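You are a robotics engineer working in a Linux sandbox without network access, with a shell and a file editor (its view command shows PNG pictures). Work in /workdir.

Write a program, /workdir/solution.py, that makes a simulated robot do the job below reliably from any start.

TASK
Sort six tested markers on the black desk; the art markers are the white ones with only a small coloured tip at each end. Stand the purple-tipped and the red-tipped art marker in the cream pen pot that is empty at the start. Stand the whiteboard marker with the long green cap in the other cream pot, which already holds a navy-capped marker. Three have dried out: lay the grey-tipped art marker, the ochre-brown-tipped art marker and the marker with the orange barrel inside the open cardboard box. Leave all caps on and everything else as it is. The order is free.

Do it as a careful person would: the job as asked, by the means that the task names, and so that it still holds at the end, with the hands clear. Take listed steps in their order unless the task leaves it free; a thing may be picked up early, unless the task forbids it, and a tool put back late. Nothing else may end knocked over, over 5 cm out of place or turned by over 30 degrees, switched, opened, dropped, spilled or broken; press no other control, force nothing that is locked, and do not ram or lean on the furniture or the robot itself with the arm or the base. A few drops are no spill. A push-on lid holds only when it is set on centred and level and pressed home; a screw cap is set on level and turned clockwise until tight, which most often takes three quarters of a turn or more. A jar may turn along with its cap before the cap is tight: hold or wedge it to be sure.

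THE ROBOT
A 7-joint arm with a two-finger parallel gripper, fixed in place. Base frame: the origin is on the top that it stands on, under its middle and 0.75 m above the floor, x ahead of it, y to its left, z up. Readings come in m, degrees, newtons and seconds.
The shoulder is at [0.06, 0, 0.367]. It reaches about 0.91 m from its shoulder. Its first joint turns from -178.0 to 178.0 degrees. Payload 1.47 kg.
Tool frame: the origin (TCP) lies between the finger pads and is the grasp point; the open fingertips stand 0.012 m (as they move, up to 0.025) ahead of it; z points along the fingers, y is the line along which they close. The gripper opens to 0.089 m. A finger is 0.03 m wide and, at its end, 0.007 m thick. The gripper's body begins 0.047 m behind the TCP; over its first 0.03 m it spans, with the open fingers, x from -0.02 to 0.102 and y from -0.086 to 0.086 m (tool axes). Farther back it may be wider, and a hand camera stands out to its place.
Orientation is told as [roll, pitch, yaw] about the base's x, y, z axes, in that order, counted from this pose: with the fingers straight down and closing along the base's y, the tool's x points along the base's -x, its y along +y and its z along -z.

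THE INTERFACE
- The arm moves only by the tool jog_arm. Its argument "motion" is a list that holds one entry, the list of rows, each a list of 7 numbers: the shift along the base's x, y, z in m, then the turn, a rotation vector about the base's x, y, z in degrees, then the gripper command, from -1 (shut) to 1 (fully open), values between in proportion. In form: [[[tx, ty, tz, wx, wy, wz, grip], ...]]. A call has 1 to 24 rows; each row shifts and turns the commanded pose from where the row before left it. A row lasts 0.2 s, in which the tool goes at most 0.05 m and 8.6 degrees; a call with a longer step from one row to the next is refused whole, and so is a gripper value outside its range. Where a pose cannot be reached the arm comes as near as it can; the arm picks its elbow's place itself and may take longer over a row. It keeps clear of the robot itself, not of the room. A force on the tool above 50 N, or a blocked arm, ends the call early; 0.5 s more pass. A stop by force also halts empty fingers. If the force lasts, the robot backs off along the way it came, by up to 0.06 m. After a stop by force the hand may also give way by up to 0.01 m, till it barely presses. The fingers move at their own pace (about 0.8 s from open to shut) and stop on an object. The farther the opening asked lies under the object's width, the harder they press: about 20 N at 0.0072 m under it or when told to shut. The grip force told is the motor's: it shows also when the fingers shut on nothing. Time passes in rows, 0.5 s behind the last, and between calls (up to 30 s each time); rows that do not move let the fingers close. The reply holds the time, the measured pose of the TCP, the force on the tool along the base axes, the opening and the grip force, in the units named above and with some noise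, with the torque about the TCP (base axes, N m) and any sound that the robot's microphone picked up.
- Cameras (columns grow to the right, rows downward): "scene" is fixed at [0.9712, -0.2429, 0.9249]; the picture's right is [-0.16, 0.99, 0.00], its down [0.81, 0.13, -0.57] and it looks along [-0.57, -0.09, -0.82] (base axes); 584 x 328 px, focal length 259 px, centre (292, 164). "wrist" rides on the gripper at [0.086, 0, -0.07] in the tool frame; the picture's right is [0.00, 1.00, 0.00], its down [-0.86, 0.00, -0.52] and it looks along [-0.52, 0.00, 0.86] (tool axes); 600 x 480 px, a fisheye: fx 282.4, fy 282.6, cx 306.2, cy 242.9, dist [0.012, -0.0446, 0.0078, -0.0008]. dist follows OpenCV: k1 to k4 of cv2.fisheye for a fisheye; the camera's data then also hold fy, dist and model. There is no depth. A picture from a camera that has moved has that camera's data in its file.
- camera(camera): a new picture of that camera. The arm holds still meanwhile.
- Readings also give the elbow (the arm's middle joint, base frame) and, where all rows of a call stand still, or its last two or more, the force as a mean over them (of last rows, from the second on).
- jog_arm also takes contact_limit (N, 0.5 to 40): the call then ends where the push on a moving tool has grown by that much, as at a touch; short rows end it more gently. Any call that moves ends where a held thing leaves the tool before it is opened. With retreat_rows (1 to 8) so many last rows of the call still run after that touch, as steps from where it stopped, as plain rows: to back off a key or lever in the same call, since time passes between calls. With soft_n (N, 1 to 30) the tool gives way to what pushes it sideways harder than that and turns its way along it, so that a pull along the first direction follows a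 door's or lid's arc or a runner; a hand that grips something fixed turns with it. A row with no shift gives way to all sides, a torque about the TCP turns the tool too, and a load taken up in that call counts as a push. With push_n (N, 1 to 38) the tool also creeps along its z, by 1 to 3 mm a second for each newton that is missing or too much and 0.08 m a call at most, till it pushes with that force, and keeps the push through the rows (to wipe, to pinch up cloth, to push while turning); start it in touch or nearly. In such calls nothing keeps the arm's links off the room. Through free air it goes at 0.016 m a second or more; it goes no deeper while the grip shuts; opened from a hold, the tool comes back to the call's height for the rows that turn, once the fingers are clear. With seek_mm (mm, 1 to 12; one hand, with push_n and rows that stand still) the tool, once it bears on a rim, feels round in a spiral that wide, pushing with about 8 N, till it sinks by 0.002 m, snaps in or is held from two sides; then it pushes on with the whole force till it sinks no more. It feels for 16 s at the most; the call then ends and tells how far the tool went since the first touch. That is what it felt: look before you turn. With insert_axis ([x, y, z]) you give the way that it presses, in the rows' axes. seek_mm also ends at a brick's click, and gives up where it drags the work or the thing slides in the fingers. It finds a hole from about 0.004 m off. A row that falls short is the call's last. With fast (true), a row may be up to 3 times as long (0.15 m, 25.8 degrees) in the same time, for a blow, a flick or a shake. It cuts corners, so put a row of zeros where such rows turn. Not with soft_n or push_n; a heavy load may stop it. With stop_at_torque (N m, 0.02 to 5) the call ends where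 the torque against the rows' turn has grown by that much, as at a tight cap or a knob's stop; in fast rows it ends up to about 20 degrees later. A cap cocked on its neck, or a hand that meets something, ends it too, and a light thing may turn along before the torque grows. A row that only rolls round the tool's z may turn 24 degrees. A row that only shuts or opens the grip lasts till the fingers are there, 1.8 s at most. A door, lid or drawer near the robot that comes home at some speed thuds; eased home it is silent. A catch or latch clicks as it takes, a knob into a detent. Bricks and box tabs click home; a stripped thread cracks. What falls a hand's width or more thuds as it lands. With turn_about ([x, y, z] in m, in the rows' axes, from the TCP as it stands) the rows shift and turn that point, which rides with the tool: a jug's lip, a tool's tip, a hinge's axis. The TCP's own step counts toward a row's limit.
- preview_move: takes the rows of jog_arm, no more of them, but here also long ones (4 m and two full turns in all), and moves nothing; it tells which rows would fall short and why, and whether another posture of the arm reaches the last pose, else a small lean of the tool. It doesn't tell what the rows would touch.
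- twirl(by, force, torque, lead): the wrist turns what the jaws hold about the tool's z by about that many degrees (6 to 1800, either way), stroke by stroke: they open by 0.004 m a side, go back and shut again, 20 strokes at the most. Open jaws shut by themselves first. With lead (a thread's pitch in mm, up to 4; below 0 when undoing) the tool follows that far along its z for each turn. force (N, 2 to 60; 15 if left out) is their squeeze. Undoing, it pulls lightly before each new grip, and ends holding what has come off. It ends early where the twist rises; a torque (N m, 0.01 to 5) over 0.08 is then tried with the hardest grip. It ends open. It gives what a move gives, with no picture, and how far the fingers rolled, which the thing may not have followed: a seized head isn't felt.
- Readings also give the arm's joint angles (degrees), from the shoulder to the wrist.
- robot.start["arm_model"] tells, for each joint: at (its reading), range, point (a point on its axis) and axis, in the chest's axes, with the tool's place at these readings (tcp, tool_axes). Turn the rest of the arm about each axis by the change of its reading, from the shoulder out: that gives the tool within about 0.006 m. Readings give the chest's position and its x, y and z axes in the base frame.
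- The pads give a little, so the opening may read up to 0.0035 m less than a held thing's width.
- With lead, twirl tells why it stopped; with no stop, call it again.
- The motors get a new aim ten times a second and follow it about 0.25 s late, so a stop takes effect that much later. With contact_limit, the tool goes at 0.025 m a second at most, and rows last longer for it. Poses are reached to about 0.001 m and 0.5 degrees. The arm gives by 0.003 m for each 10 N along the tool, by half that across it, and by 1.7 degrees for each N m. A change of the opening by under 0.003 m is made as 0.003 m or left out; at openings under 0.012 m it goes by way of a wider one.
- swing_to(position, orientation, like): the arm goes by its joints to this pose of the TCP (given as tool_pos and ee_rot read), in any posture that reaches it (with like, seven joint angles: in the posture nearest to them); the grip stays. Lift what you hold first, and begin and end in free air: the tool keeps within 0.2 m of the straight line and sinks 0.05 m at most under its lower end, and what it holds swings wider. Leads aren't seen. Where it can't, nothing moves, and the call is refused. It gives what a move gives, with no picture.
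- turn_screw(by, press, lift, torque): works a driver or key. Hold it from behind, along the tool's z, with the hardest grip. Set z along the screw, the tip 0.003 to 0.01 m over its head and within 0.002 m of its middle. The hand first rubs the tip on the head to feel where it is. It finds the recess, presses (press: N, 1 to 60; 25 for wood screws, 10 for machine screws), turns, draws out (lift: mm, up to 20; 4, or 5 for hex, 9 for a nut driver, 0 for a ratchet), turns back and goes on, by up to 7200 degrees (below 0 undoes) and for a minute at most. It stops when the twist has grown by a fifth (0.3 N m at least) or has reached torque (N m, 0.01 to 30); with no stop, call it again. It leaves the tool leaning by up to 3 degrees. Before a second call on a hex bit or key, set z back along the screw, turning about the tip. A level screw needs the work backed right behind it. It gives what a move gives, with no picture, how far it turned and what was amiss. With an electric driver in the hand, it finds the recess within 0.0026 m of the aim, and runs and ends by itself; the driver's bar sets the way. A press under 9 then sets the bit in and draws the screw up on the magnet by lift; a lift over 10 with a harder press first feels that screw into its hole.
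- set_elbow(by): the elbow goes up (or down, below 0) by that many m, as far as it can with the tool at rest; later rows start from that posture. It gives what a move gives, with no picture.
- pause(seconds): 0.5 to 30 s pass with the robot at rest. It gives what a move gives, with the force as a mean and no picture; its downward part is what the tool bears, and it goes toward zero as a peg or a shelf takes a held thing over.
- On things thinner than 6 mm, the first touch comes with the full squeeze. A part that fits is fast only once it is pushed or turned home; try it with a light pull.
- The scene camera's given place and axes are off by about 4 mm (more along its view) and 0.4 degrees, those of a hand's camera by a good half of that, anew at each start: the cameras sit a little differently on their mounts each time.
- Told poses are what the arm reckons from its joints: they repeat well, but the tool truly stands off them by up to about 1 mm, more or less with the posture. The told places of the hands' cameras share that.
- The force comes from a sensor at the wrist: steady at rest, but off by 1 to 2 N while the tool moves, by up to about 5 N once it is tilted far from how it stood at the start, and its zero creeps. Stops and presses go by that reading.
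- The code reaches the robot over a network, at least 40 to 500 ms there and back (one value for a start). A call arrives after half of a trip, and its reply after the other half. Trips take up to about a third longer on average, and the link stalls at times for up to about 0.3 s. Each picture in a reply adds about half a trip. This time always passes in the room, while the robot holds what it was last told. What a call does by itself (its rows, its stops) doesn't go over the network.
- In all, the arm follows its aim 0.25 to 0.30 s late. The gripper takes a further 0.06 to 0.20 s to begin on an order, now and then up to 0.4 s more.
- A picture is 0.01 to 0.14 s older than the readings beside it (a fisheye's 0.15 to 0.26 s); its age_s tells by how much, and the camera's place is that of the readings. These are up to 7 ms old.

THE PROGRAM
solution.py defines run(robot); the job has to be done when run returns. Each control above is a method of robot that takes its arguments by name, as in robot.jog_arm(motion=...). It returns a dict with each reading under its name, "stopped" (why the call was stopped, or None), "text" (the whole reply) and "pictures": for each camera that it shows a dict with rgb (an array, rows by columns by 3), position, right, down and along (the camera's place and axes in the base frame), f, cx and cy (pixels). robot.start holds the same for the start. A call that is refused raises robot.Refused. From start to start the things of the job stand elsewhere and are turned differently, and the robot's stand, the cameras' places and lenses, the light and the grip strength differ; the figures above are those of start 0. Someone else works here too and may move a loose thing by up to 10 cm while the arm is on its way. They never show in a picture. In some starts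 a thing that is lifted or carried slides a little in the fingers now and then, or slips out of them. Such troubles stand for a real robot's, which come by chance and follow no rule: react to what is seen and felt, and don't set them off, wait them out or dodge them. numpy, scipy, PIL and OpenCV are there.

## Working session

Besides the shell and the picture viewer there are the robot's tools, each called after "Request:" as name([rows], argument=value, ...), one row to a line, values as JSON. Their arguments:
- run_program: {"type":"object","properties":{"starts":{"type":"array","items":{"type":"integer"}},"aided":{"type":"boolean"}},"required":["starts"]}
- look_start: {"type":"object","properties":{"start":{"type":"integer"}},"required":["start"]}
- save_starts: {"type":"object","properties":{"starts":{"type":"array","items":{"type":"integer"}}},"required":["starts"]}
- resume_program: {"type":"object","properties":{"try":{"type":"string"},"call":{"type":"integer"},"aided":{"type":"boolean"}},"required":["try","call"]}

Start 0 reads:
clock: 0.0
tool_pos: [0.0757, -0.5106, 0.4304]
ee_rot: [0.1, 0.0, 0.1]
wrist_force: [0.0, 0.0, 0.0]
wrist_torque: [0.0, 0.0, 0.0]
gripper_width: 0.0888
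finger_force: 0.0
joint angles: [-87.3, 6.5, -1.1, 92.1, 0.1, 81.5, 91.6]
elbow: [0.063, -0.0847, 0.6521]
chest position: [0.0001, 0.0001, 0.367]
chest axes: [[1.0, 0.0004, 0.0], [-0.0004, 1.0, 0.0], [0.0, 0.0, 1.0]]
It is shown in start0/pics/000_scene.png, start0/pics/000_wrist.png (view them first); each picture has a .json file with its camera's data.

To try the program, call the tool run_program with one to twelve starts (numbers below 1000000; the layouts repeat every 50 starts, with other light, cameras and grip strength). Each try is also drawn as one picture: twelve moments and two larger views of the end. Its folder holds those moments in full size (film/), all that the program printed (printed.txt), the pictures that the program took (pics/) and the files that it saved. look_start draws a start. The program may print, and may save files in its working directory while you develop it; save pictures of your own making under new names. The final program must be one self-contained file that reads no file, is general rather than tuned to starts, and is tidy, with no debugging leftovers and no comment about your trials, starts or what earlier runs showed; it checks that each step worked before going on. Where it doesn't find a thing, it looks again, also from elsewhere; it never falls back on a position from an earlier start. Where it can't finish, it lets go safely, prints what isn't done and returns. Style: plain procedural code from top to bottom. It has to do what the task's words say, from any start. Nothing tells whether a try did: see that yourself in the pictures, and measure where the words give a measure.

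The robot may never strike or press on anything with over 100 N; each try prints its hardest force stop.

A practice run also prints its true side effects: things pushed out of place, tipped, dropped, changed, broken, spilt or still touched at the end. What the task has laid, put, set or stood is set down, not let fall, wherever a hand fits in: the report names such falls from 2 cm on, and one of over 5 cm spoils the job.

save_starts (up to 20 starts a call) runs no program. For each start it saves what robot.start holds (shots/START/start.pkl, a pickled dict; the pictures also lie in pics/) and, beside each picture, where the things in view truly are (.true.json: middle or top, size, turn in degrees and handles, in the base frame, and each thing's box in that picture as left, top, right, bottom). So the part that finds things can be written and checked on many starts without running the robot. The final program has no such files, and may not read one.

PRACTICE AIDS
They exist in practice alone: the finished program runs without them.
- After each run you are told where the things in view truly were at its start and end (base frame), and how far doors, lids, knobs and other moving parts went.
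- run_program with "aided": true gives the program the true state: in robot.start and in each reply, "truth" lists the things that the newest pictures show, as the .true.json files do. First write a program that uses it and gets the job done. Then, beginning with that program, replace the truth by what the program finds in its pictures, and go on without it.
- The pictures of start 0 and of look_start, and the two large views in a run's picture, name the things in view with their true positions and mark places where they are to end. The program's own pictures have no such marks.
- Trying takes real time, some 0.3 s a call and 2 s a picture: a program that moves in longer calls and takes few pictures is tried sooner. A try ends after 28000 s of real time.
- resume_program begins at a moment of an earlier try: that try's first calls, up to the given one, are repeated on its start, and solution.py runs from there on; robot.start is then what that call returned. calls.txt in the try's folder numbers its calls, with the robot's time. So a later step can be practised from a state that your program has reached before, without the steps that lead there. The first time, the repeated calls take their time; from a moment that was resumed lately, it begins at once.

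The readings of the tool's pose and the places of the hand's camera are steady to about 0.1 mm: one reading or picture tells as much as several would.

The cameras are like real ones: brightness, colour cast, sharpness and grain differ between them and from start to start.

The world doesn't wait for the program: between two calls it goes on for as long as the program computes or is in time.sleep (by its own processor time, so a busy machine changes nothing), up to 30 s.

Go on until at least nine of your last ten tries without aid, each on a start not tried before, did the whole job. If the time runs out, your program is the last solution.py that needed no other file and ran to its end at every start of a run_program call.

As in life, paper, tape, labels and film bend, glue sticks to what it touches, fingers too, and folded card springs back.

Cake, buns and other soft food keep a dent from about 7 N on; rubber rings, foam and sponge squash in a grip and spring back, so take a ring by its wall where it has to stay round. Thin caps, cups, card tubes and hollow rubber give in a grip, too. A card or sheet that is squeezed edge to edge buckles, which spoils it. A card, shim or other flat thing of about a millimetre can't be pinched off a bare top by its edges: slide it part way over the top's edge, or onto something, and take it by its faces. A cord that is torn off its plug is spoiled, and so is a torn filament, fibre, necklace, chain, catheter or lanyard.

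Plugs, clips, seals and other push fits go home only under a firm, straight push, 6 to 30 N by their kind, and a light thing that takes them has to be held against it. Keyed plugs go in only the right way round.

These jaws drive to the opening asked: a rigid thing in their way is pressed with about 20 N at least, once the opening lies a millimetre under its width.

```bash
cd /workdir; ls -laR . | head -50; cat start0/pics/*.json; nproc; free -g; python3 -V; python3 -c "import cv2, scipy, numpy; print(cv2.__version__, scipy.__version__, numpy.__version__)"; pip list 2>/dev/null
```

```text
.:
total 16
drwxr-xr-x  4 agent agent 4096 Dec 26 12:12 .
drwxr-xr-x 22 root  root  4096 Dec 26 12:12 ..
drwxr-xr-x  2 agent agent 4096 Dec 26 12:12 pics
drwxr-xr-x  3 agent agent 4096 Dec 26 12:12 start0

./pics:
total 8
drwxr-xr-x 2 agent agent 4096 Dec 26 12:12 .
drwxr-xr-x 4 agent agent 4096 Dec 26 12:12 ..

./start0:
total 12
drwxr-xr-x 3 agent agent 4096 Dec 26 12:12 .
drwxr-xr-x 4 agent agent 4096 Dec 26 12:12 ..
drwxr-xr-x 2 agent agent 4096 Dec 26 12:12 pics

./start0/pics:
total 724
drwxr-xr-x 2 agent agent   4096 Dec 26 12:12 .
drwxr-xr-x 3 agent agent   4096 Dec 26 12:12 ..
-rw-r--r-- 1 agent agent    198 Jan  1  1970 000_scene.json
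-rw-r--r-- 1 agent agent 310058 Jan  1  1970 000_scene.png
-rw-r--r-- 1 agent agent    272 Jan  1  1970 000_wrist.json
-rw-r--r-- 1 agent agent 411475 Jan  1  1970 000_wrist.png
{"position": [0.9712, -0.2429, 0.9249], "right": [-0.1645, 0.9864, 0.0], "down": [0.8073, 0.1346, -0.5746], "along": [-0.5667, -0.0945, -0.8185], "f": 259.0, "cx": 292.0, "cy": 164.0, "age_s": 0.03}{"position": [-0.0106, -0.5108, 0.5013], "right": [-0.0016, 1.0, 0.0025], "down": [0.8564, 0.0001, 0.5163], "along": [0.5162, 0.003, -0.8564], "f": 282.4, "cx": 306.2, "cy": 242.9, "fy": 282.6, "dist": [0.012, -0.0446, 0.0078, -0.0008], "model": "fisheye", "age_s": 0.216}2
               total        used        free      shared  buff/cache   available
Mem:               3           0           3           0           0           3
Swap:              0           0           0
Python 3.13.15
4.12.0 1.16.1 2.3.5
```

View /workdir/start0/pics/000_scene.png

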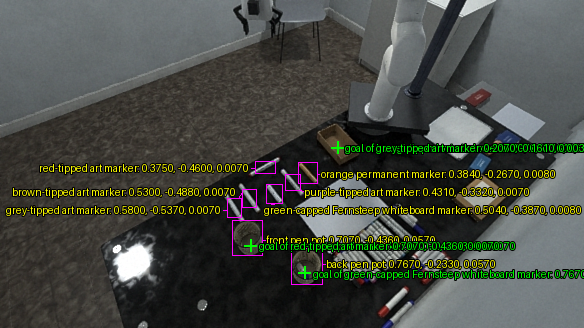

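View /workdir/start0/pics/000_wrist.png

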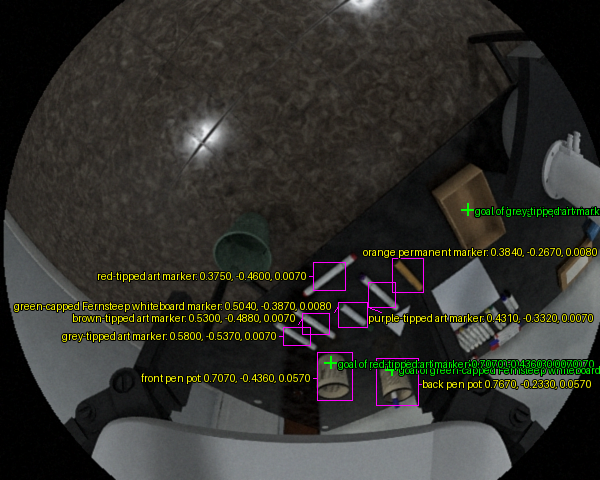

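Request:
save_starts(starts=[0,1,2,3,4,5,6,7,8,9,10,11,12,13,14,15,16,17,18,19])

```text
shots/0: start.pkl, pics/000_scene.true.json, pics/000_wrist.true.json
shots/1: start.pkl, pics/000_scene.true.json, pics/000_wrist.true.json
shots/2: start.pkl, pics/000_scene.true.json, pics/000_wrist.true.json
shots/3: start.pkl, pics/000_scene.true.json, pics/000_wrist.true.json
shots/4: start.pkl, pics/000_scene.true.json, pics/000_wrist.true.json
shots/5: start.pkl, pics/000_scene.true.json, pics/000_wrist.true.json
shots/6: start.pkl, pics/000_scene.true.json, pics/000_wrist.true.json
shots/7: start.pkl, pics/000_scene.true.json, pics/000_wrist.true.json
shots/8: start.pkl, pics/000_scene.true.json, pics/000_wrist.true.json
shots/9: start.pkl, pics/000_scene.true.json, pics/000_wrist.true.json
shots/10: start.pkl, pics/000_scene.true.json, pics/000_wrist.true.json
shots/11: start.pkl, pics/000_scene.true.json, pics/000_wrist.true.json
shots/12: start.pkl, pics/000_scene.true.json, pics/000_wrist.true.json
shots/13: start.pkl, pics/000_scene.true.json, pics/000_wrist.true.json
shots/14: start.pkl, pics/000_scene.true.json, pics/000_wrist.true.json
shots/15: start.pkl, pics/000_scene.true.json, pics/000_wrist.true.json
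shots/16: start.pkl, pics/000_scene.true.json, pics/000_wrist.true.json
shots/17: start.pkl, pics/000_scene.true.json, pics/000_wrist.true.json
shots/18: start.pkl, pics/000_scene.true.json, pics/000_wrist.true.json
shots/19: start.pkl, pics/000_scene.true.json, pics/000_wrist.true.json
```

Request:
look_start(start=1)

```text
clock: 0.0
tool_pos: [0.3525, 0.4009, 0.4076]
ee_rot: [0.1, 0.0, 0.0]
wrist_force: [0.0, 0.0, 0.0]
wrist_torque: [0.0, 0.0, 0.0]
gripper_width: 0.0888
finger_force: 0.1
joint angles: [47.0, 3.2, 7.1, 99.9, -0.4, 76.8, -125.9]
elbow: [0.102, 0.0551, 0.6571]
chest position: [-0.0, -0.0, 0.367]
chest axes: [[1.0, 0.0, 0.0], [0.0, 1.0, 0.0], [0.0, 0.0, 1.0]]
pictures: runs/002_start1/pics/000_scene.png, runs/002_start1/pics/000_wrist.png
```

```bash
cd /workdir; ls -R shots/0; cat shots/0/pics/000_scene.true.json; echo; cat shots/0/pics/000_wrist.true.json; echo; python3 -c "
import pickle
s=pickle.load(open('shots/0/start.pkl','rb'))
for k,v in s.items():
    if k=='pictures':
        for c,p in v.items():
            print(c,{a:(b if a!='rgb' else (b.shape,b.dtype)) for a,b in p.items()})
    else: print(k,repr(v))
"
```

```text
shots/0:
pics
start.pkl

shots/0/pics:
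000_scene.json
000_scene.png
000_scene.true.json
000_wrist.json
000_wrist.png
000_wrist.true.json
{"time_s": 0.0, "things": [{"name": "purple-tipped art marker", "centre": [0.431, -0.332, 0.007], "size": [0.015, 0.014, 0.134], "yaw": -45.0, "tilt": 90, "foot_top_z": [0.0, 0.014], "box": [285, 174, 300, 190]}, {"name": "front pen pot", "centre": [0.707, -0.436, 0.057], "size": [0.091, 0.091, 0.113], "yaw": 76.0, "tilt": 0, "foot_top_z": [0.0, 0.113], "box": [232, 220, 262, 255]}, {"name": "green-capped Fernsteep whiteboard marker", "centre": [0.504, -0.387, 0.008], "size": [0.016, 0.016, 0.122], "yaw": -45.0, "tilt": 90, "foot_top_z": [0.0, 0.016], "box": [266, 184, 282, 203]}, {"name": "back pen pot", "centre": [0.767, -0.233, 0.057], "size": [0.091, 0.091, 0.113], "yaw": -25.0, "tilt": 0, "foot_top_z": [0.0, 0.113], "box": [291, 248, 322, 284]}, {"name": "brown-tipped art marker", "centre": [0.53, -0.488, 0.007], "size": [0.015, 0.014, 0.134], "yaw": -45.0, "tilt": 90, "foot_top_z": [0.0, 0.014], "box": [242, 189, 256, 207]}, {"name": "cardboard box", "top": [0.207, -0.161, 0.003], "size": [0.166, 0.096], "yaw": 41.0}, {"name": "orange permanent marker", "centre": [0.384, -0.267, 0.008], "size": [0.016, 0.016, 0.141], "yaw": -45.0, "tilt": 90, "foot_top_z": [0.0, 0.016], "box": [298, 162, 317, 183]}, {"name": "grey-tipped art marker", "centre": [0.58, -0.537, 0.007], "size": [0.015, 0.014, 0.134], "yaw": -45.0, "tilt": 90, "foot_top_z": [0.0, 0.014], "box": [227, 198, 241, 217]}, {"name": "red-tipped art marker", "centre": [0.375, -0.46, 0.007], "size": [0.015, 0.014, 0.134], "yaw": 45.0, "tilt": 90, "foot_top_z": [0.0, 0.014], "box": [255, 161, 275, 173]}]}
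{"time_s": 0.0, "things": [{"name": "purple-tipped art marker", "centre": [0.431, -0.332, 0.007], "size": [0.015, 0.014, 0.134], "yaw": -45.0, "tilt": 90, "foot_top_z": [0.0, 0.014], "box": [368, 282, 395, 307]}, {"name": "front pen pot", "centre": [0.707, -0.436, 0.057], "size": [0.091, 0.091, 0.113], "yaw": 76.0, "tilt": 0, "foot_top_z": [0.0, 0.113], "box": [317, 352, 352, 400]}, {"name": "green-capped Fernsteep whiteboard marker", "centre": [0.504, -0.387, 0.008], "size": [0.016, 0.016, 0.122], "yaw": -45.0, "tilt": 90, "foot_top_z": [0.0, 0.016], "box": [338, 302, 367, 327]}, {"name": "back pen pot", "centre": [0.767, -0.233, 0.057], "size": [0.091, 0.091, 0.113], "yaw": -25.0, "tilt": 0, "foot_top_z": [0.0, 0.113], "box": [376, 358, 418, 405]}, {"name": "brown-tipped art marker", "centre": [0.53, -0.488, 0.007], "size": [0.015, 0.014, 0.134], "yaw": -45.0, "tilt": 90, "foot_top_z": [0.0, 0.014], "box": [302, 313, 329, 334]}, {"name": "cardboard box", "top": [0.207, -0.161, 0.003], "size": [0.166, 0.096], "yaw": 41.0}, {"name": "orange permanent marker", "centre": [0.384, -0.267, 0.008], "size": [0.016, 0.016, 0.141], "yaw": -45.0, "tilt": 90, "foot_top_z": [0.0, 0.016], "box": [392, 258, 423, 292]}, {"name": "grey-tipped art marker", "centre": [0.58, -0.537, 0.007], "size": [0.015, 0.014, 0.134], "yaw": -45.0, "tilt": 90, "foot_top_z": [0.0, 0.014], "box": [283, 327, 310, 345]}, {"name": "red-tipped art marker", "centre": [0.375, -0.46, 0.007], "size": [0.015, 0.014, 0.134], "yaw": 45.0, "tilt": 90, "foot_top_z": [0.0, 0.014], "box": [313, 262, 345, 290]}]}
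stopped None
text 'clock: 0.0\ntool_pos: [0.0757, -0.5106, 0.4304]\nee_rot: [0.1, 0.0, 0.1]\nwrist_force: [0.0, 0.0, 0.0]\nwrist_torque: [0.0, 0.0, 0.0]\ngripper_width: 0.0888\nfinger_force: 0.0\njoint angles: [-87.3, 6.5, -1.1, 92.1, 0.1, 81.5, 91.6]\nelbow: [0.063, -0.0847, 0.6521]\nchest position: [0.0001, 0.0001, 0.367]\nchest axes: [[1.0, 0.0004, 0.0], [-0.0004, 1.0, 0.0], [0.0, 0.0, 1.0]]'
clock 0.0
tool_pos [0.0757, -0.5106, 0.4304]
ee_rot [0.1, 0.0, 0.1]
wrist_force [0.0, 0.0, 0.0]
wrist_torque [0.0, 0.0, 0.0]
gripper_width 0.0888
finger_force 0.0
joint angles [-87.3, 6.5, -1.1, 92.1, 0.1, 81.5, 91.6]
elbow [0.063, -0.0847, 0.6521]
chest position [0.0001, 0.0001, 0.367]
chest axes [[1.0, 0.0004, 0.0], [-0.0004, 1.0, 0.0], [0.0, 0.0, 1.0]]
scene {'position': array([ 0.9712, -0.2429,  0.9249]), 'right': array([-0.1645,  0.9864,  0.    ]), 'down': array([ 0.8073,  0.1346, -0.5746]), 'along': array([-0.5667, -0.0945, -0.8185]), 'f': 259.0, 'cx': 292.0, 'cy': 164.0, 'age_s': 0.03, 'rgb': ((328, 584, 3), dtype('uint8'))}
wrist {'position': array([-0.0106, -0.5108,  0.5013]), 'right': array([-0.0016,  1.    ,  0.0025]), 'down': array([8.564e-01, 1.000e-04, 5.163e-01]), 'along': array([ 0.5162,  0.003 , -0.8564]), 'f': 282.4, 'cx': 306.2, 'cy': 242.9, 'fy': 282.6, 'dist': array([ 0.012 , -0.0446,  0.0078, -0.0008]), 'model': 'fisheye', 'age_s': 0.216, 'rgb': ((480, 600, 3), dtype('uint8'))}
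arm_model {'at': [-87.26, 6.49, -1.08, 92.15, 0.12, 81.49, 91.58], 'range': [[-175.0, 175.0], [-116.0, 118.0], [-175.0, 175.0], [-3.0, 181.0], [-175.0, 175.0], [-95.0, 178.0], [-175.0, 175.0]], 'point': [[0.06, 0.0, 0.0], [0.06, 0.0, 0.0], [0.0616, -0.0331, 0.2912], [0.0631, -0.0852, 0.2852], [0.0733, -0.4353, 0.3104], [0.0733, -0.4353, 0.3104], [0.0755, -0.5111, 0.2132]], 'axis': [[0.0, 0.0, 1.0], [0.9989, 0.0478, 0.0], [0.0054, -0.113, 0.9936], [0.9996, 0.0291, -0.0021], [0.0285, -0.9882, -0.1502], [0.9996, 0.0288, -0.0001], [-0.0002, 0.0023, -1.0]], 'slides': [False, False, False, False, False, False, False], 'tcp': [0.0755, -0.5107, 0.0634], 'tool_axes': [[-1.0, -0.0012, 0.0002], [-0.0012, 1.0, 0.0023], [-0.0002, 0.0023, -1.0]]}
```

View /workdir/runs/002_start1/pics/000_scene.png

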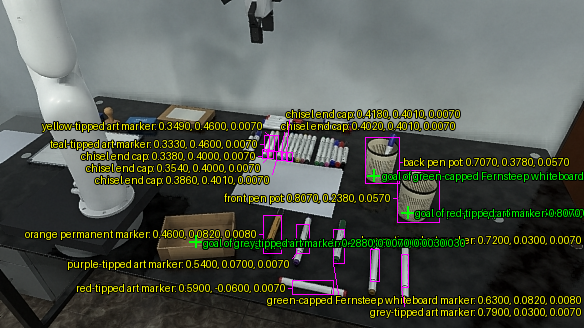

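View /workdir/runs/002_start1/pics/000_wrist.png

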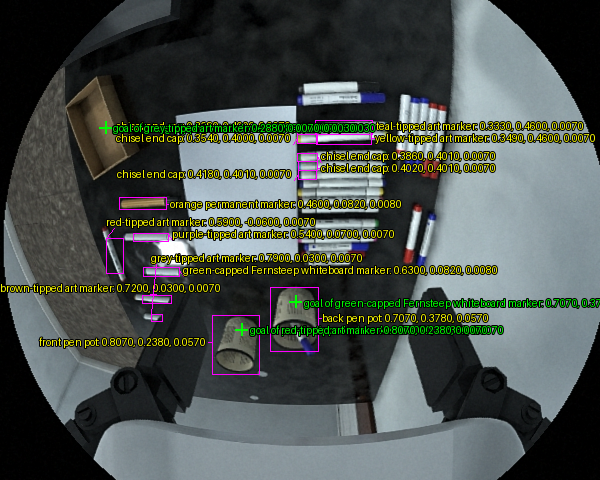

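Request:
save_starts(starts=[20,21,22,23,24,25,26,27,28,29,30,31,32,33,34,35,36,37,38,39])

```text
shots/20: start.pkl, pics/000_scene.true.json, pics/000_wrist.true.json
shots/21: start.pkl, pics/000_scene.true.json, pics/000_wrist.true.json
shots/22: start.pkl, pics/000_scene.true.json, pics/000_wrist.true.json
shots/23: start.pkl, pics/000_scene.true.json, pics/000_wrist.true.json
shots/24: start.pkl, pics/000_scene.true.json, pics/000_wrist.true.json
shots/25: start.pkl, pics/000_scene.true.json, pics/000_wrist.true.json
shots/26: start.pkl, pics/000_scene.true.json, pics/000_wrist.true.json
shots/27: start.pkl, pics/000_scene.true.json, pics/000_wrist.true.json
shots/28: start.pkl, pics/000_scene.true.json, pics/000_wrist.true.json
shots/29: start.pkl, pics/000_scene.true.json, pics/000_wrist.true.json
shots/30: start.pkl, pics/000_scene.true.json, pics/000_wrist.true.json
shots/31: start.pkl, pics/000_scene.true.json, pics/000_wrist.true.json
shots/32: start.pkl, pics/000_scene.true.json, pics/000_wrist.true.json
shots/33: start.pkl, pics/000_scene.true.json, pics/000_wrist.true.json
shots/34: start.pkl, pics/000_scene.true.json, pics/000_wrist.true.json
shots/35: start.pkl, pics/000_scene.true.json, pics/000_wrist.true.json
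shots/36: start.pkl, pics/000_scene.true.json, pics/000_wrist.true.json
shots/37: start.pkl, pics/000_scene.true.json, pics/000_wrist.true.json
shots/38: start.pkl, pics/000_scene.true.json, pics/000_wrist.true.json
shots/39: start.pkl, pics/000_scene.true.json, pics/000_wrist.true.json
```

```bash
cd /workdir; mkdir -p dev view; cat > dev/mont.py <<'E'
import pickle,sys,cv2,numpy as np
def load(i): return pickle.load(open(f'/workdir/shots/{i}/start.pkl','rb'))
if __name__=='__main__':
    cam=sys.argv[1]; ids=list(map(int,sys.argv[3:])); ims=[]
    for i in ids:
        im=load(i)['pictures'][cam]['rgb'][:,:,::-1].copy()
        cv2.putText(im,str(i),(5,20),0,0.7,(0,255,255),2); ims.append(im)
    while len(ims)%3: ims.append(np.zeros_like(ims[0]))
    cv2.imwrite(sys.argv[2],np.vstack([np.hstack(ims[k:k+3]) for k in range(0,len(ims),3)]))
E
python3 dev/mont.py scene view/m1.png 0 1 2 3 4 5 6 7 8 9 10 11
python3 dev/mont.py wrist view/m2.png 0 1 2 3 4 5 6 7 8
python3 - <<'E'
import json,pickle,numpy as np
for i in range(20):
    s=pickle.load(open(f'/workdir/shots/{i}/start.pkl','rb'))
    t={}
    for c in('scene','wrist'):
        for x in json.load(open(f'/workdir/shots/{i}/pics/000_{c}.true.json'))['things']: t[x['name']]=x
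    print(i,s['tool_pos'],s['ee_rot'],s['pictures']['scene']['position'],s['pictures']['scene']['f'])
    print('   ','; '.join(f"{n[:9]} {x.get('centre',x.get('top'))} {x['yaw']:.0f}" for n,x in sorted(t.items()) if n[:4] in('purp','fron','gree','back','brow','card','oran','grey','red-')))
E
```

```text
0 [0.0757, -0.5106, 0.4304] [0.1, 0.0, 0.1] [ 0.9712 -0.2429  0.9249] 259.0
    back pen  [0.767, -0.233, 0.057] -25; brown-tip [0.53, -0.488, 0.007] -45; cardboard [0.207, -0.161, 0.003] 41; front pen [0.707, -0.436, 0.057] 76; green-cap [0.504, -0.387, 0.008] -45; grey-tipp [0.58, -0.537, 0.007] -45; orange pe [0.384, -0.267, 0.008] -45; purple-ti [0.431, -0.332, 0.007] -45; red-tippe [0.375, -0.46, 0.007] 45
1 [0.3525, 0.4009, 0.4076] [0.1, 0.0, 0.0] [ 0.6758 -0.547   0.728 ] 372.9
    back pen  [0.707, 0.378, 0.057] 20; brown-tip [0.72, 0.03, 0.007] 0; cardboard [0.288, 0.007, 0.003] -161; front pen [0.807, 0.238, 0.057] 161; green-cap [0.63, 0.082, 0.008] 0; grey-tipp [0.79, 0.03, 0.007] 0; orange pe [0.46, 0.082, 0.008] 0; purple-ti [0.54, 0.07, 0.007] 0; red-tippe [0.59, -0.06, 0.007] 90
2 [0.3814, 0.0901, 0.4337] [0.0, 0.0, -0.1] [ 0.8257 -0.4081  0.8422] 399.2
    back pen  [0.807, 0.378, 0.057] 20; brown-tip [0.82, 0.03, 0.007] 0; cardboard [0.283, 0.102, 0.023] 137; front pen [0.86, 0.247, 0.057] 159; green-cap [0.73, 0.082, 0.008] 0; grey-tipp [0.89, 0.03, 0.007] 0; orange pe [0.56, 0.082, 0.008] 0; purple-ti [0.64, 0.07, 0.007] 0; red-tippe [0.69, -0.06, 0.007] 90
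3 [0.381, 0.3739, 0.3723] [0.1, 0.1, 0.0] [1.079  0.3574 0.9145] 339.2
    back pen  [0.807, 0.378, 0.057] 20; brown-tip [0.82, 0.03, 0.007] 0; cardboard [0.223, 0.092, 0.003] -53; front pen [0.899, 0.233, 0.057] 24; green-cap [0.73, 0.082, 0.008] 0; grey-tipp [0.89, 0.03, 0.007] 0; orange pe [0.56, 0.082, 0.008] 0; purple-ti [0.64, 0.07, 0.007] 0; red-tippe [0.69, -0.06, 0.007] 90
4 [0.3706, 0.2389, 0.4074] [0.0, 0.0, 0.0] [ 1.4748 -0.4035  0.8896] 450.6
    back pen  [0.807, 0.378, 0.057] 20; brown-tip [0.82, 0.03, 0.007] 0; cardboard [0.224, -0.047, 0.003] -6; front pen [0.846, 0.23, 0.057] 34; green-cap [0.73, 0.082, 0.008] 0; grey-tipp [0.89, 0.03, 0.007] 0; orange pe [0.56, 0.082, 0.008] 0; purple-ti [0.64, 0.07, 0.007] 0; red-tippe [0.69, -0.06, 0.007] 90
5 [0.364, -0.2666, 0.3902] [0.0, 0.0, 0.0] [ 0.6814 -0.5372  0.8039] 450.6
    back pen  [0.707, 0.378, 0.057] 20; brown-tip [0.72, 0.03, 0.007] 0; cardboard [0.319, 0.026, 0.003] 75; front pen [0.781, 0.21, 0.057] 140; green-cap [0.63, 0.082, 0.008] 0; grey-tipp [0.79, 0.03, 0.007] 0; orange pe [0.46, 0.082, 0.008] 0; purple-ti [0.54, 0.07, 0.007] 0; red-tippe [0.59, -0.06, 0.007] 90
6 [0.4619, 0.0317, 0.326] [0.0, 0.0, 0.0] [ 1.2494 -0.2123  0.5985] 398.2
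    back pen  [0.807, 0.378, 0.057] 20; brown-tip [0.82, 0.03, 0.007] 0; cardboard [0.292, 0.12, 0.023] 97; front pen [0.915, 0.214, 0.057] -130; green-cap [0.73, 0.082, 0.008] 0; grey-tipp [0.89, 0.03, 0.007] 0; orange pe [0.56, 0.082, 0.008] 0; purple-ti [0.64, 0.07, 0.007] 0; red-tippe [0.69, -0.06, 0.007] 90
7 [0.4067, 0.0843, 0.4309] [0.0, 0.0, 0.0] [ 1.431  -0.3342  0.8895] 450.6
    back pen  [0.707, 0.378, 0.057] 20; brown-tip [0.72, 0.03, 0.007] 0; cardboard [0.241, 0.074, 0.023] -158; front pen [0.815, 0.235, 0.057] 143; green-cap [0.63, 0.082, 0.008] 0; grey-tipp [0.79, 0.03, 0.007] 0; orange pe [0.46, 0.082, 0.008] 0; purple-ti [0.54, 0.07, 0.007] 0; red-tippe [0.59, -0.06, 0.007] 90
8 [0.3714, 0.2754, 0.4263] [0.0, 0.0, 0.0] [ 0.9489 -0.4225  0.8874] 352.0
    back pen  [0.807, 0.378, 0.057] 20; brown-tip [0.82, 0.03, 0.007] 0; cardboard [0.277, -0.067, 0.003] -16; front pen [0.881, 0.217, 0.057] 47; green-cap [0.73, 0.082, 0.008] 0; grey-tipp [0.89, 0.03, 0.007] 0; orange pe [0.56, 0.082, 0.008] 0; purple-ti [0.64, 0.07, 0.007] 0; red-tippe [0.69, -0.06, 0.007] 90
9 [0.3862, -0.0653, 0.4256] [-0.1, 0.0, 0.0] [ 0.6016 -0.5843  0.7139] 450.6
    back pen  [0.807, 0.378, 0.057] 20; brown-tip [0.82, 0.03, 0.007] 0; cardboard [0.256, 0.066, 0.003] -66; front pen [0.848, 0.242, 0.057] -162; green-cap [0.73, 0.082, 0.008] 0; grey-tipp [0.89, 0.03, 0.007] 0; orange pe [0.56, 0.082, 0.008] 0; purple-ti [0.64, 0.07, 0.007] 0; red-tippe [0.69, -0.06, 0.007] 90
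10 [0.3054, 0.3565, 0.3568] [0.0, 0.0, 0.1] [1.2592 0.4762 0.6424] 428.3
    back pen  [0.707, 0.378, 0.057] 20; brown-tip [0.72, 0.03, 0.007] 0; cardboard [0.319, -0.031, 0.003] -23; front pen [0.817, 0.221, 0.057] 135; green-cap [0.63, 0.082, 0.008] 0; grey-tipp [0.79, 0.03, 0.007] 0; orange pe [0.46, 0.082, 0.008] 0; purple-ti [0.54, 0.07, 0.007] 0; red-tippe [0.59, -0.06, 0.007] 90
11 [0.269, 0.2933, 0.3542] [0.0, 0.0, 0.0] [0.6901 0.6699 0.909 ] 415.3
    back pen  [0.343, -0.078, 0.057] -160; brown-tip [0.33, 0.27, 0.007] 180; cardboard [0.81, 0.29, 0.003] 4; front pen [0.291, 0.073, 0.057] 49; green-cap [0.42, 0.218, 0.008] -180; grey-tipp [0.26, 0.27, 0.007] 180; orange pe [0.59, 0.218, 0.008] 180; purple-ti [0.51, 0.23, 0.007] 180; red-tippe [0.46, 0.36, 0.007] -90
12 [0.4545, 0.1823, 0.3587] [0.0, 0.0, -0.1] [ 0.451  -0.5098  0.7562] 450.6
    back pen  [0.707, 0.378, 0.057] 20; brown-tip [0.72, 0.03, 0.007] 0; cardboard [0.314, -0.026, 0.003] -40; front pen [0.744, 0.186, 0.057] 134; green-cap [0.63, 0.082, 0.008] 0; grey-tipp [0.79, 0.03, 0.007] 0; orange pe [0.46, 0.082, 0.008] 0; purple-ti [0.54, 0.07, 0.007] 0; red-tippe [0.59, -0.06, 0.007] 90
13 [0.4098, 0.1893, 0.3579] [0.0, 0.0, 0.0] [1.0756 0.3973 0.9002] 307.2
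    back pen  [0.343, -0.028, 0.057] -160; brown-tip [0.33, 0.32, 0.007] 180; cardboard [0.791, 0.349, 0.003] 137; front pen [0.292, 0.13, 0.057] -151; green-cap [0.42, 0.268, 0.008] -180; grey-tipp [0.26, 0.32, 0.007] 180; orange pe [0.59, 0.268, 0.008] 180; purple-ti [0.51, 0.28, 0.007] 180; red-tippe [0.46, 0.41, 0.007] -90
14 [0.4214, 0.2114, 0.3327] [0.0, 0.0, -0.1] [-0.0294  0.633   0.7135] 450.6
    back pen  [0.342, -0.078, 0.057] -160; brown-tip [0.33, 0.27, 0.007] 180; cardboard [0.845, 0.199, 0.003] 60; front pen [0.303, 0.103, 0.057] 150; green-cap [0.42, 0.217, 0.008] 180; grey-tipp [0.26, 0.27, 0.007] 180; orange pe [0.59, 0.217, 0.008] 180; purple-ti [0.51, 0.23, 0.007] 180; red-tippe [0.46, 0.36, 0.007] -90
15 [0.4669, 0.2586, 0.3961] [0.0, 0.0, 0.0] [1.4765 0.1326 1.0437] 450.6
    back pen  [0.807, 0.378, 0.057] 20; brown-tip [0.82, 0.03, 0.007] 0; cardboard [0.23, 0.011, 0.003] 19; front pen [0.84, 0.213, 0.057] -114; green-cap [0.73, 0.082, 0.008] 0; grey-tipp [0.89, 0.03, 0.007] 0; orange pe [0.56, 0.082, 0.008] 0; purple-ti [0.64, 0.07, 0.007] 0; red-tippe [0.69, -0.06, 0.007] 90
16 [0.3149, 0.3895, 0.3796] [0.0, 0.0, 0.0] [ 1.0745 -0.7687  0.951 ] 450.6
    back pen  [0.807, 0.378, 0.057] 20; brown-tip [0.82, 0.03, 0.007] 0; cardboard [0.27, -0.052, 0.003] 13; front pen [0.9, 0.21, 0.057] -96; green-cap [0.73, 0.082, 0.008] 0; grey-tipp [0.89, 0.03, 0.007] 0; orange pe [0.56, 0.082, 0.008] 0; purple-ti [0.64, 0.07, 0.007] 0; red-tippe [0.69, -0.06, 0.007] 90
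17 [0.4521, 0.0992, 0.3461] [0.0, 0.0, 0.0] [ 0.4686 -0.3128  0.8646] 450.6
    back pen  [0.707, 0.378, 0.057] 20; brown-tip [0.72, 0.03, 0.007] 0; cardboard [0.324, 0.014, 0.023] 8; front pen [0.761, 0.228, 0.057] 35; green-cap [0.63, 0.082, 0.008] 0; grey-tipp [0.79, 0.03, 0.007] 0; orange pe [0.46, 0.082, 0.008] 0; purple-ti [0.54, 0.07, 0.007] 0; red-tippe [0.59, -0.06, 0.007] 90
18 [0.3751, 0.271, 0.3701] [-0.1, -0.1, 0.1] [ 1.1618 -0.1466  0.7581] 319.1
    back pen  [0.807, 0.378, 0.057] 20; brown-tip [0.82, 0.03, 0.007] 0; cardboard [0.23, 0.053, 0.003] -154; front pen [0.861, 0.237, 0.057] 166; green-cap [0.73, 0.082, 0.008] 0; grey-tipp [0.89, 0.03, 0.007] 0; orange pe [0.56, 0.082, 0.008] 0; purple-ti [0.64, 0.07, 0.007] 0; red-tippe [0.69, -0.06, 0.007] 90
19 [0.3069, 0.4282, 0.377] [0.0, 0.0, 0.0] [ 0.6491 -0.4945  0.7582] 370.6
    back pen  [0.807, 0.378, 0.057] 20; brown-tip [0.82, 0.03, 0.007] 0; cardboard [0.273, 0.139, 0.003] 47; front pen [0.867, 0.213, 0.057] 52; green-cap [0.73, 0.082, 0.008] 0; grey-tipp [0.89, 0.03, 0.007] 0; orange pe [0.56, 0.082, 0.008] 0; purple-ti [0.64, 0.07, 0.007] 0; red-tippe [0.69, -0.06, 0.007] 90
```

View /workdir/view/m1.png

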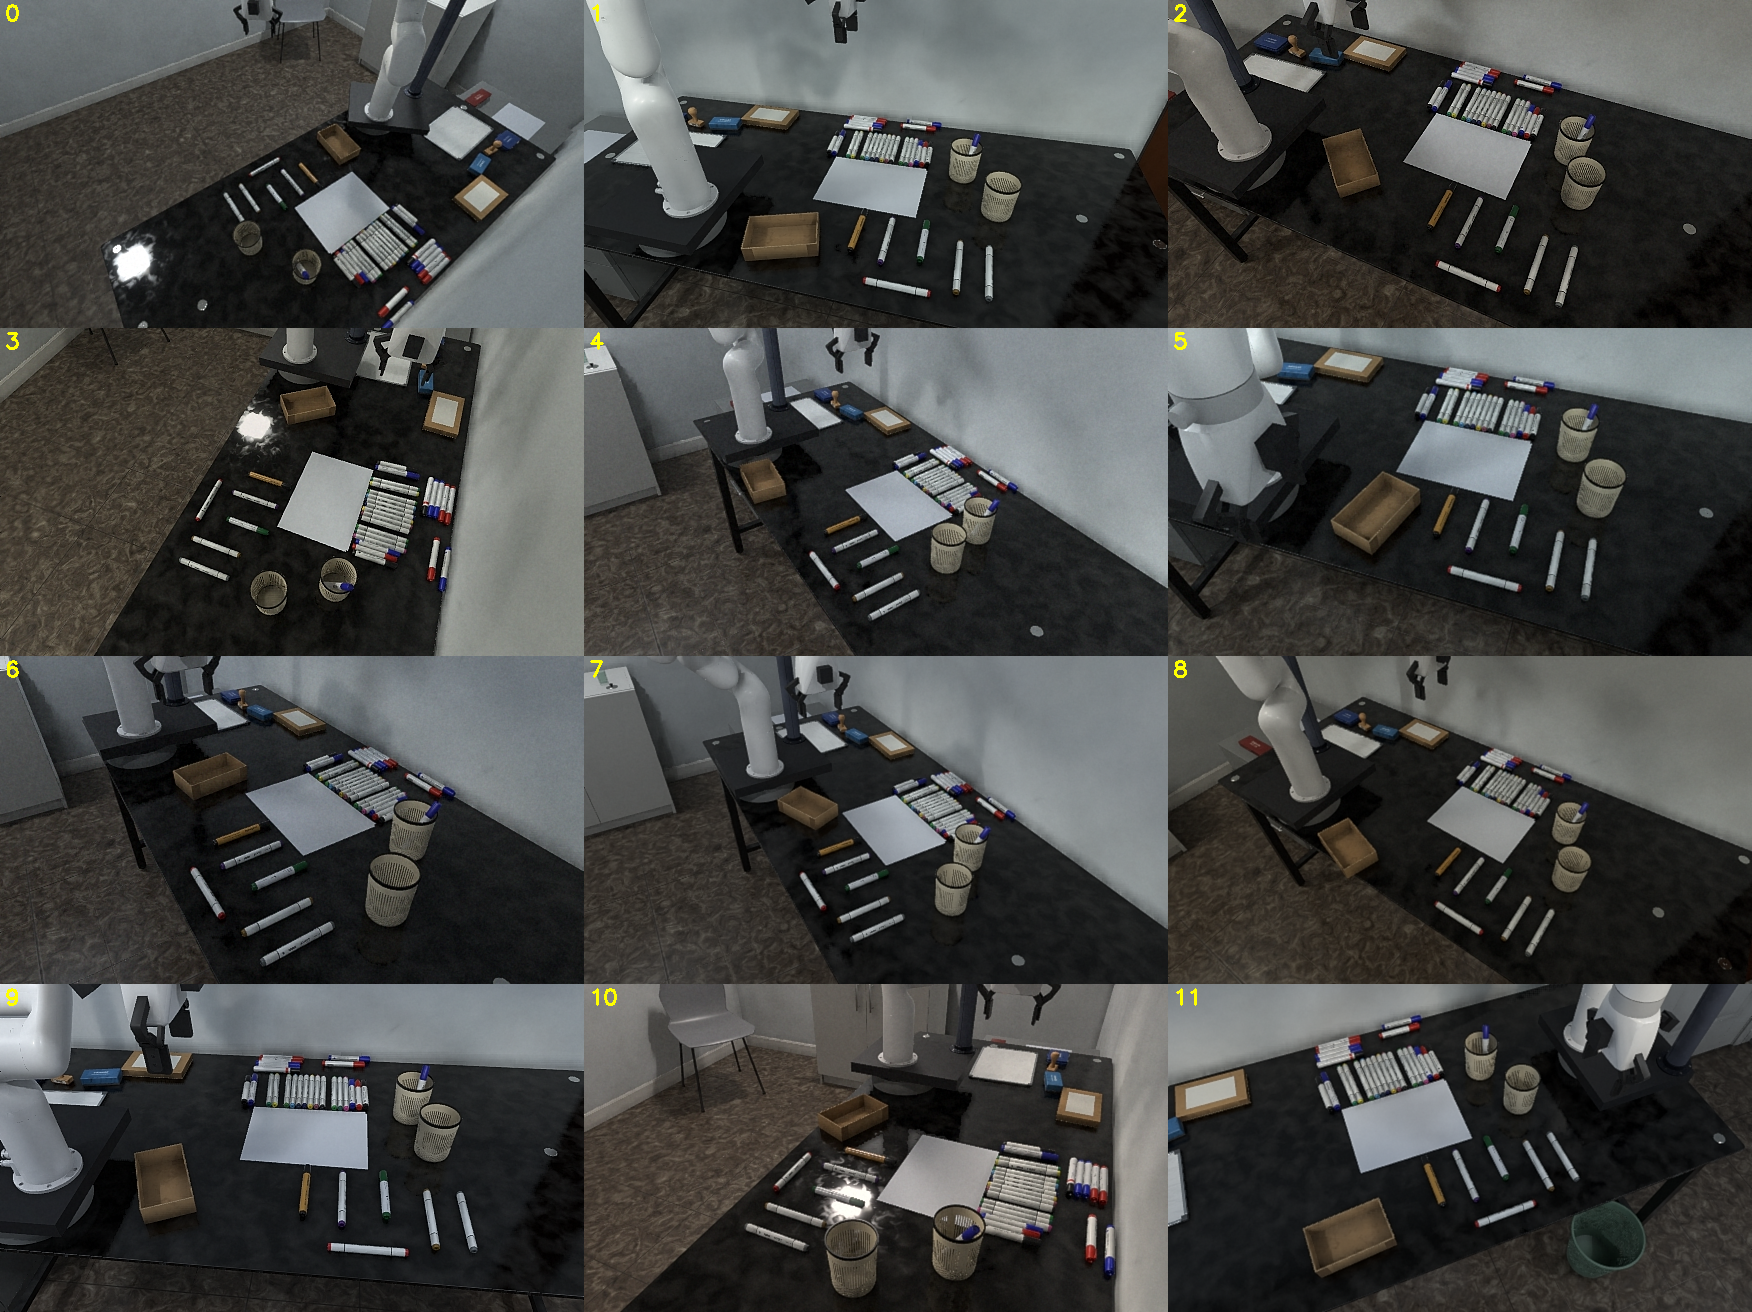

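View /workdir/view/m2.png

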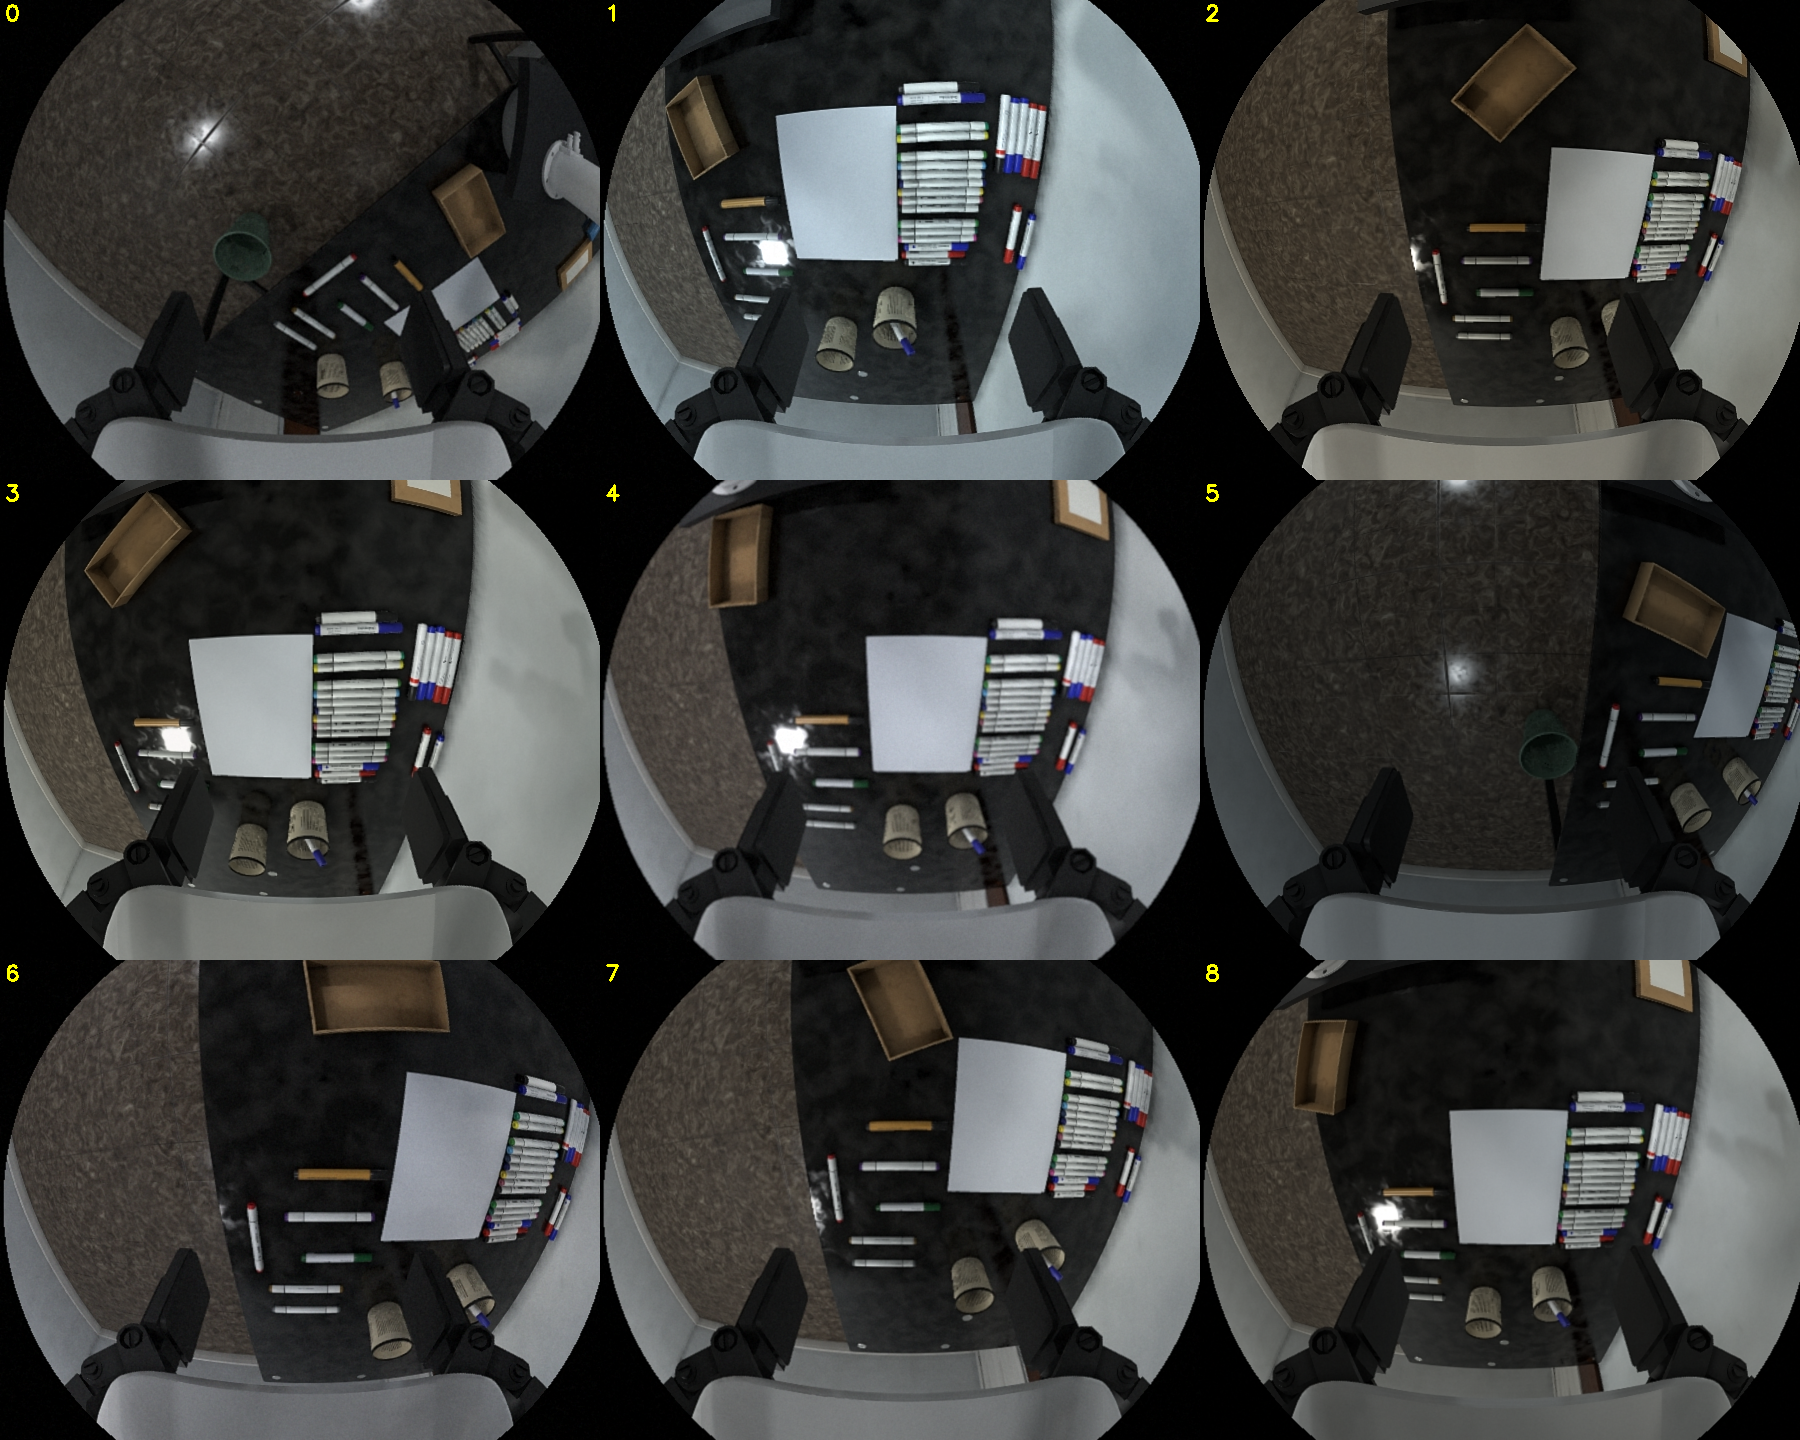

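```bash
cd /workdir; python3 - <<'E'
import json,pickle,numpy as np
names=set()
for i in range(0,40):
    s=pickle.load(open(f'/workdir/shots/{i}/start.pkl','rb'))
    t={}
    for c in('scene','wrist'):
        for x in json.load(open(f'/workdir/shots/{i}/pics/000_{c}.true.json'))['things']: t[x['name']]=x; names.add((x['name'],str(x['size'])))
    if i<20: continue
    print(i,s['tool_pos'],s['pictures']['scene']['position'],s['pictures']['scene']['f'])
    print('   ','; '.join(f"{n[:5]} {x.get('centre',x.get('top'))[:3 if n[0]=='c' else 2]} {x['yaw']:.0f}" for n,x in sorted(t.items()) if n[:4] in('purp','fron','back','card','oran','grey','red-')))
for n in sorted(names): print(n)
E
python3 dev/mont.py scene view/m1.png 13 14 17 20 21 22 23 24 25 26 27 28
```

```text
Traceback (most recent call last):
  File "<stdin>", line 7, in <module>
KeyError: 'size'
```

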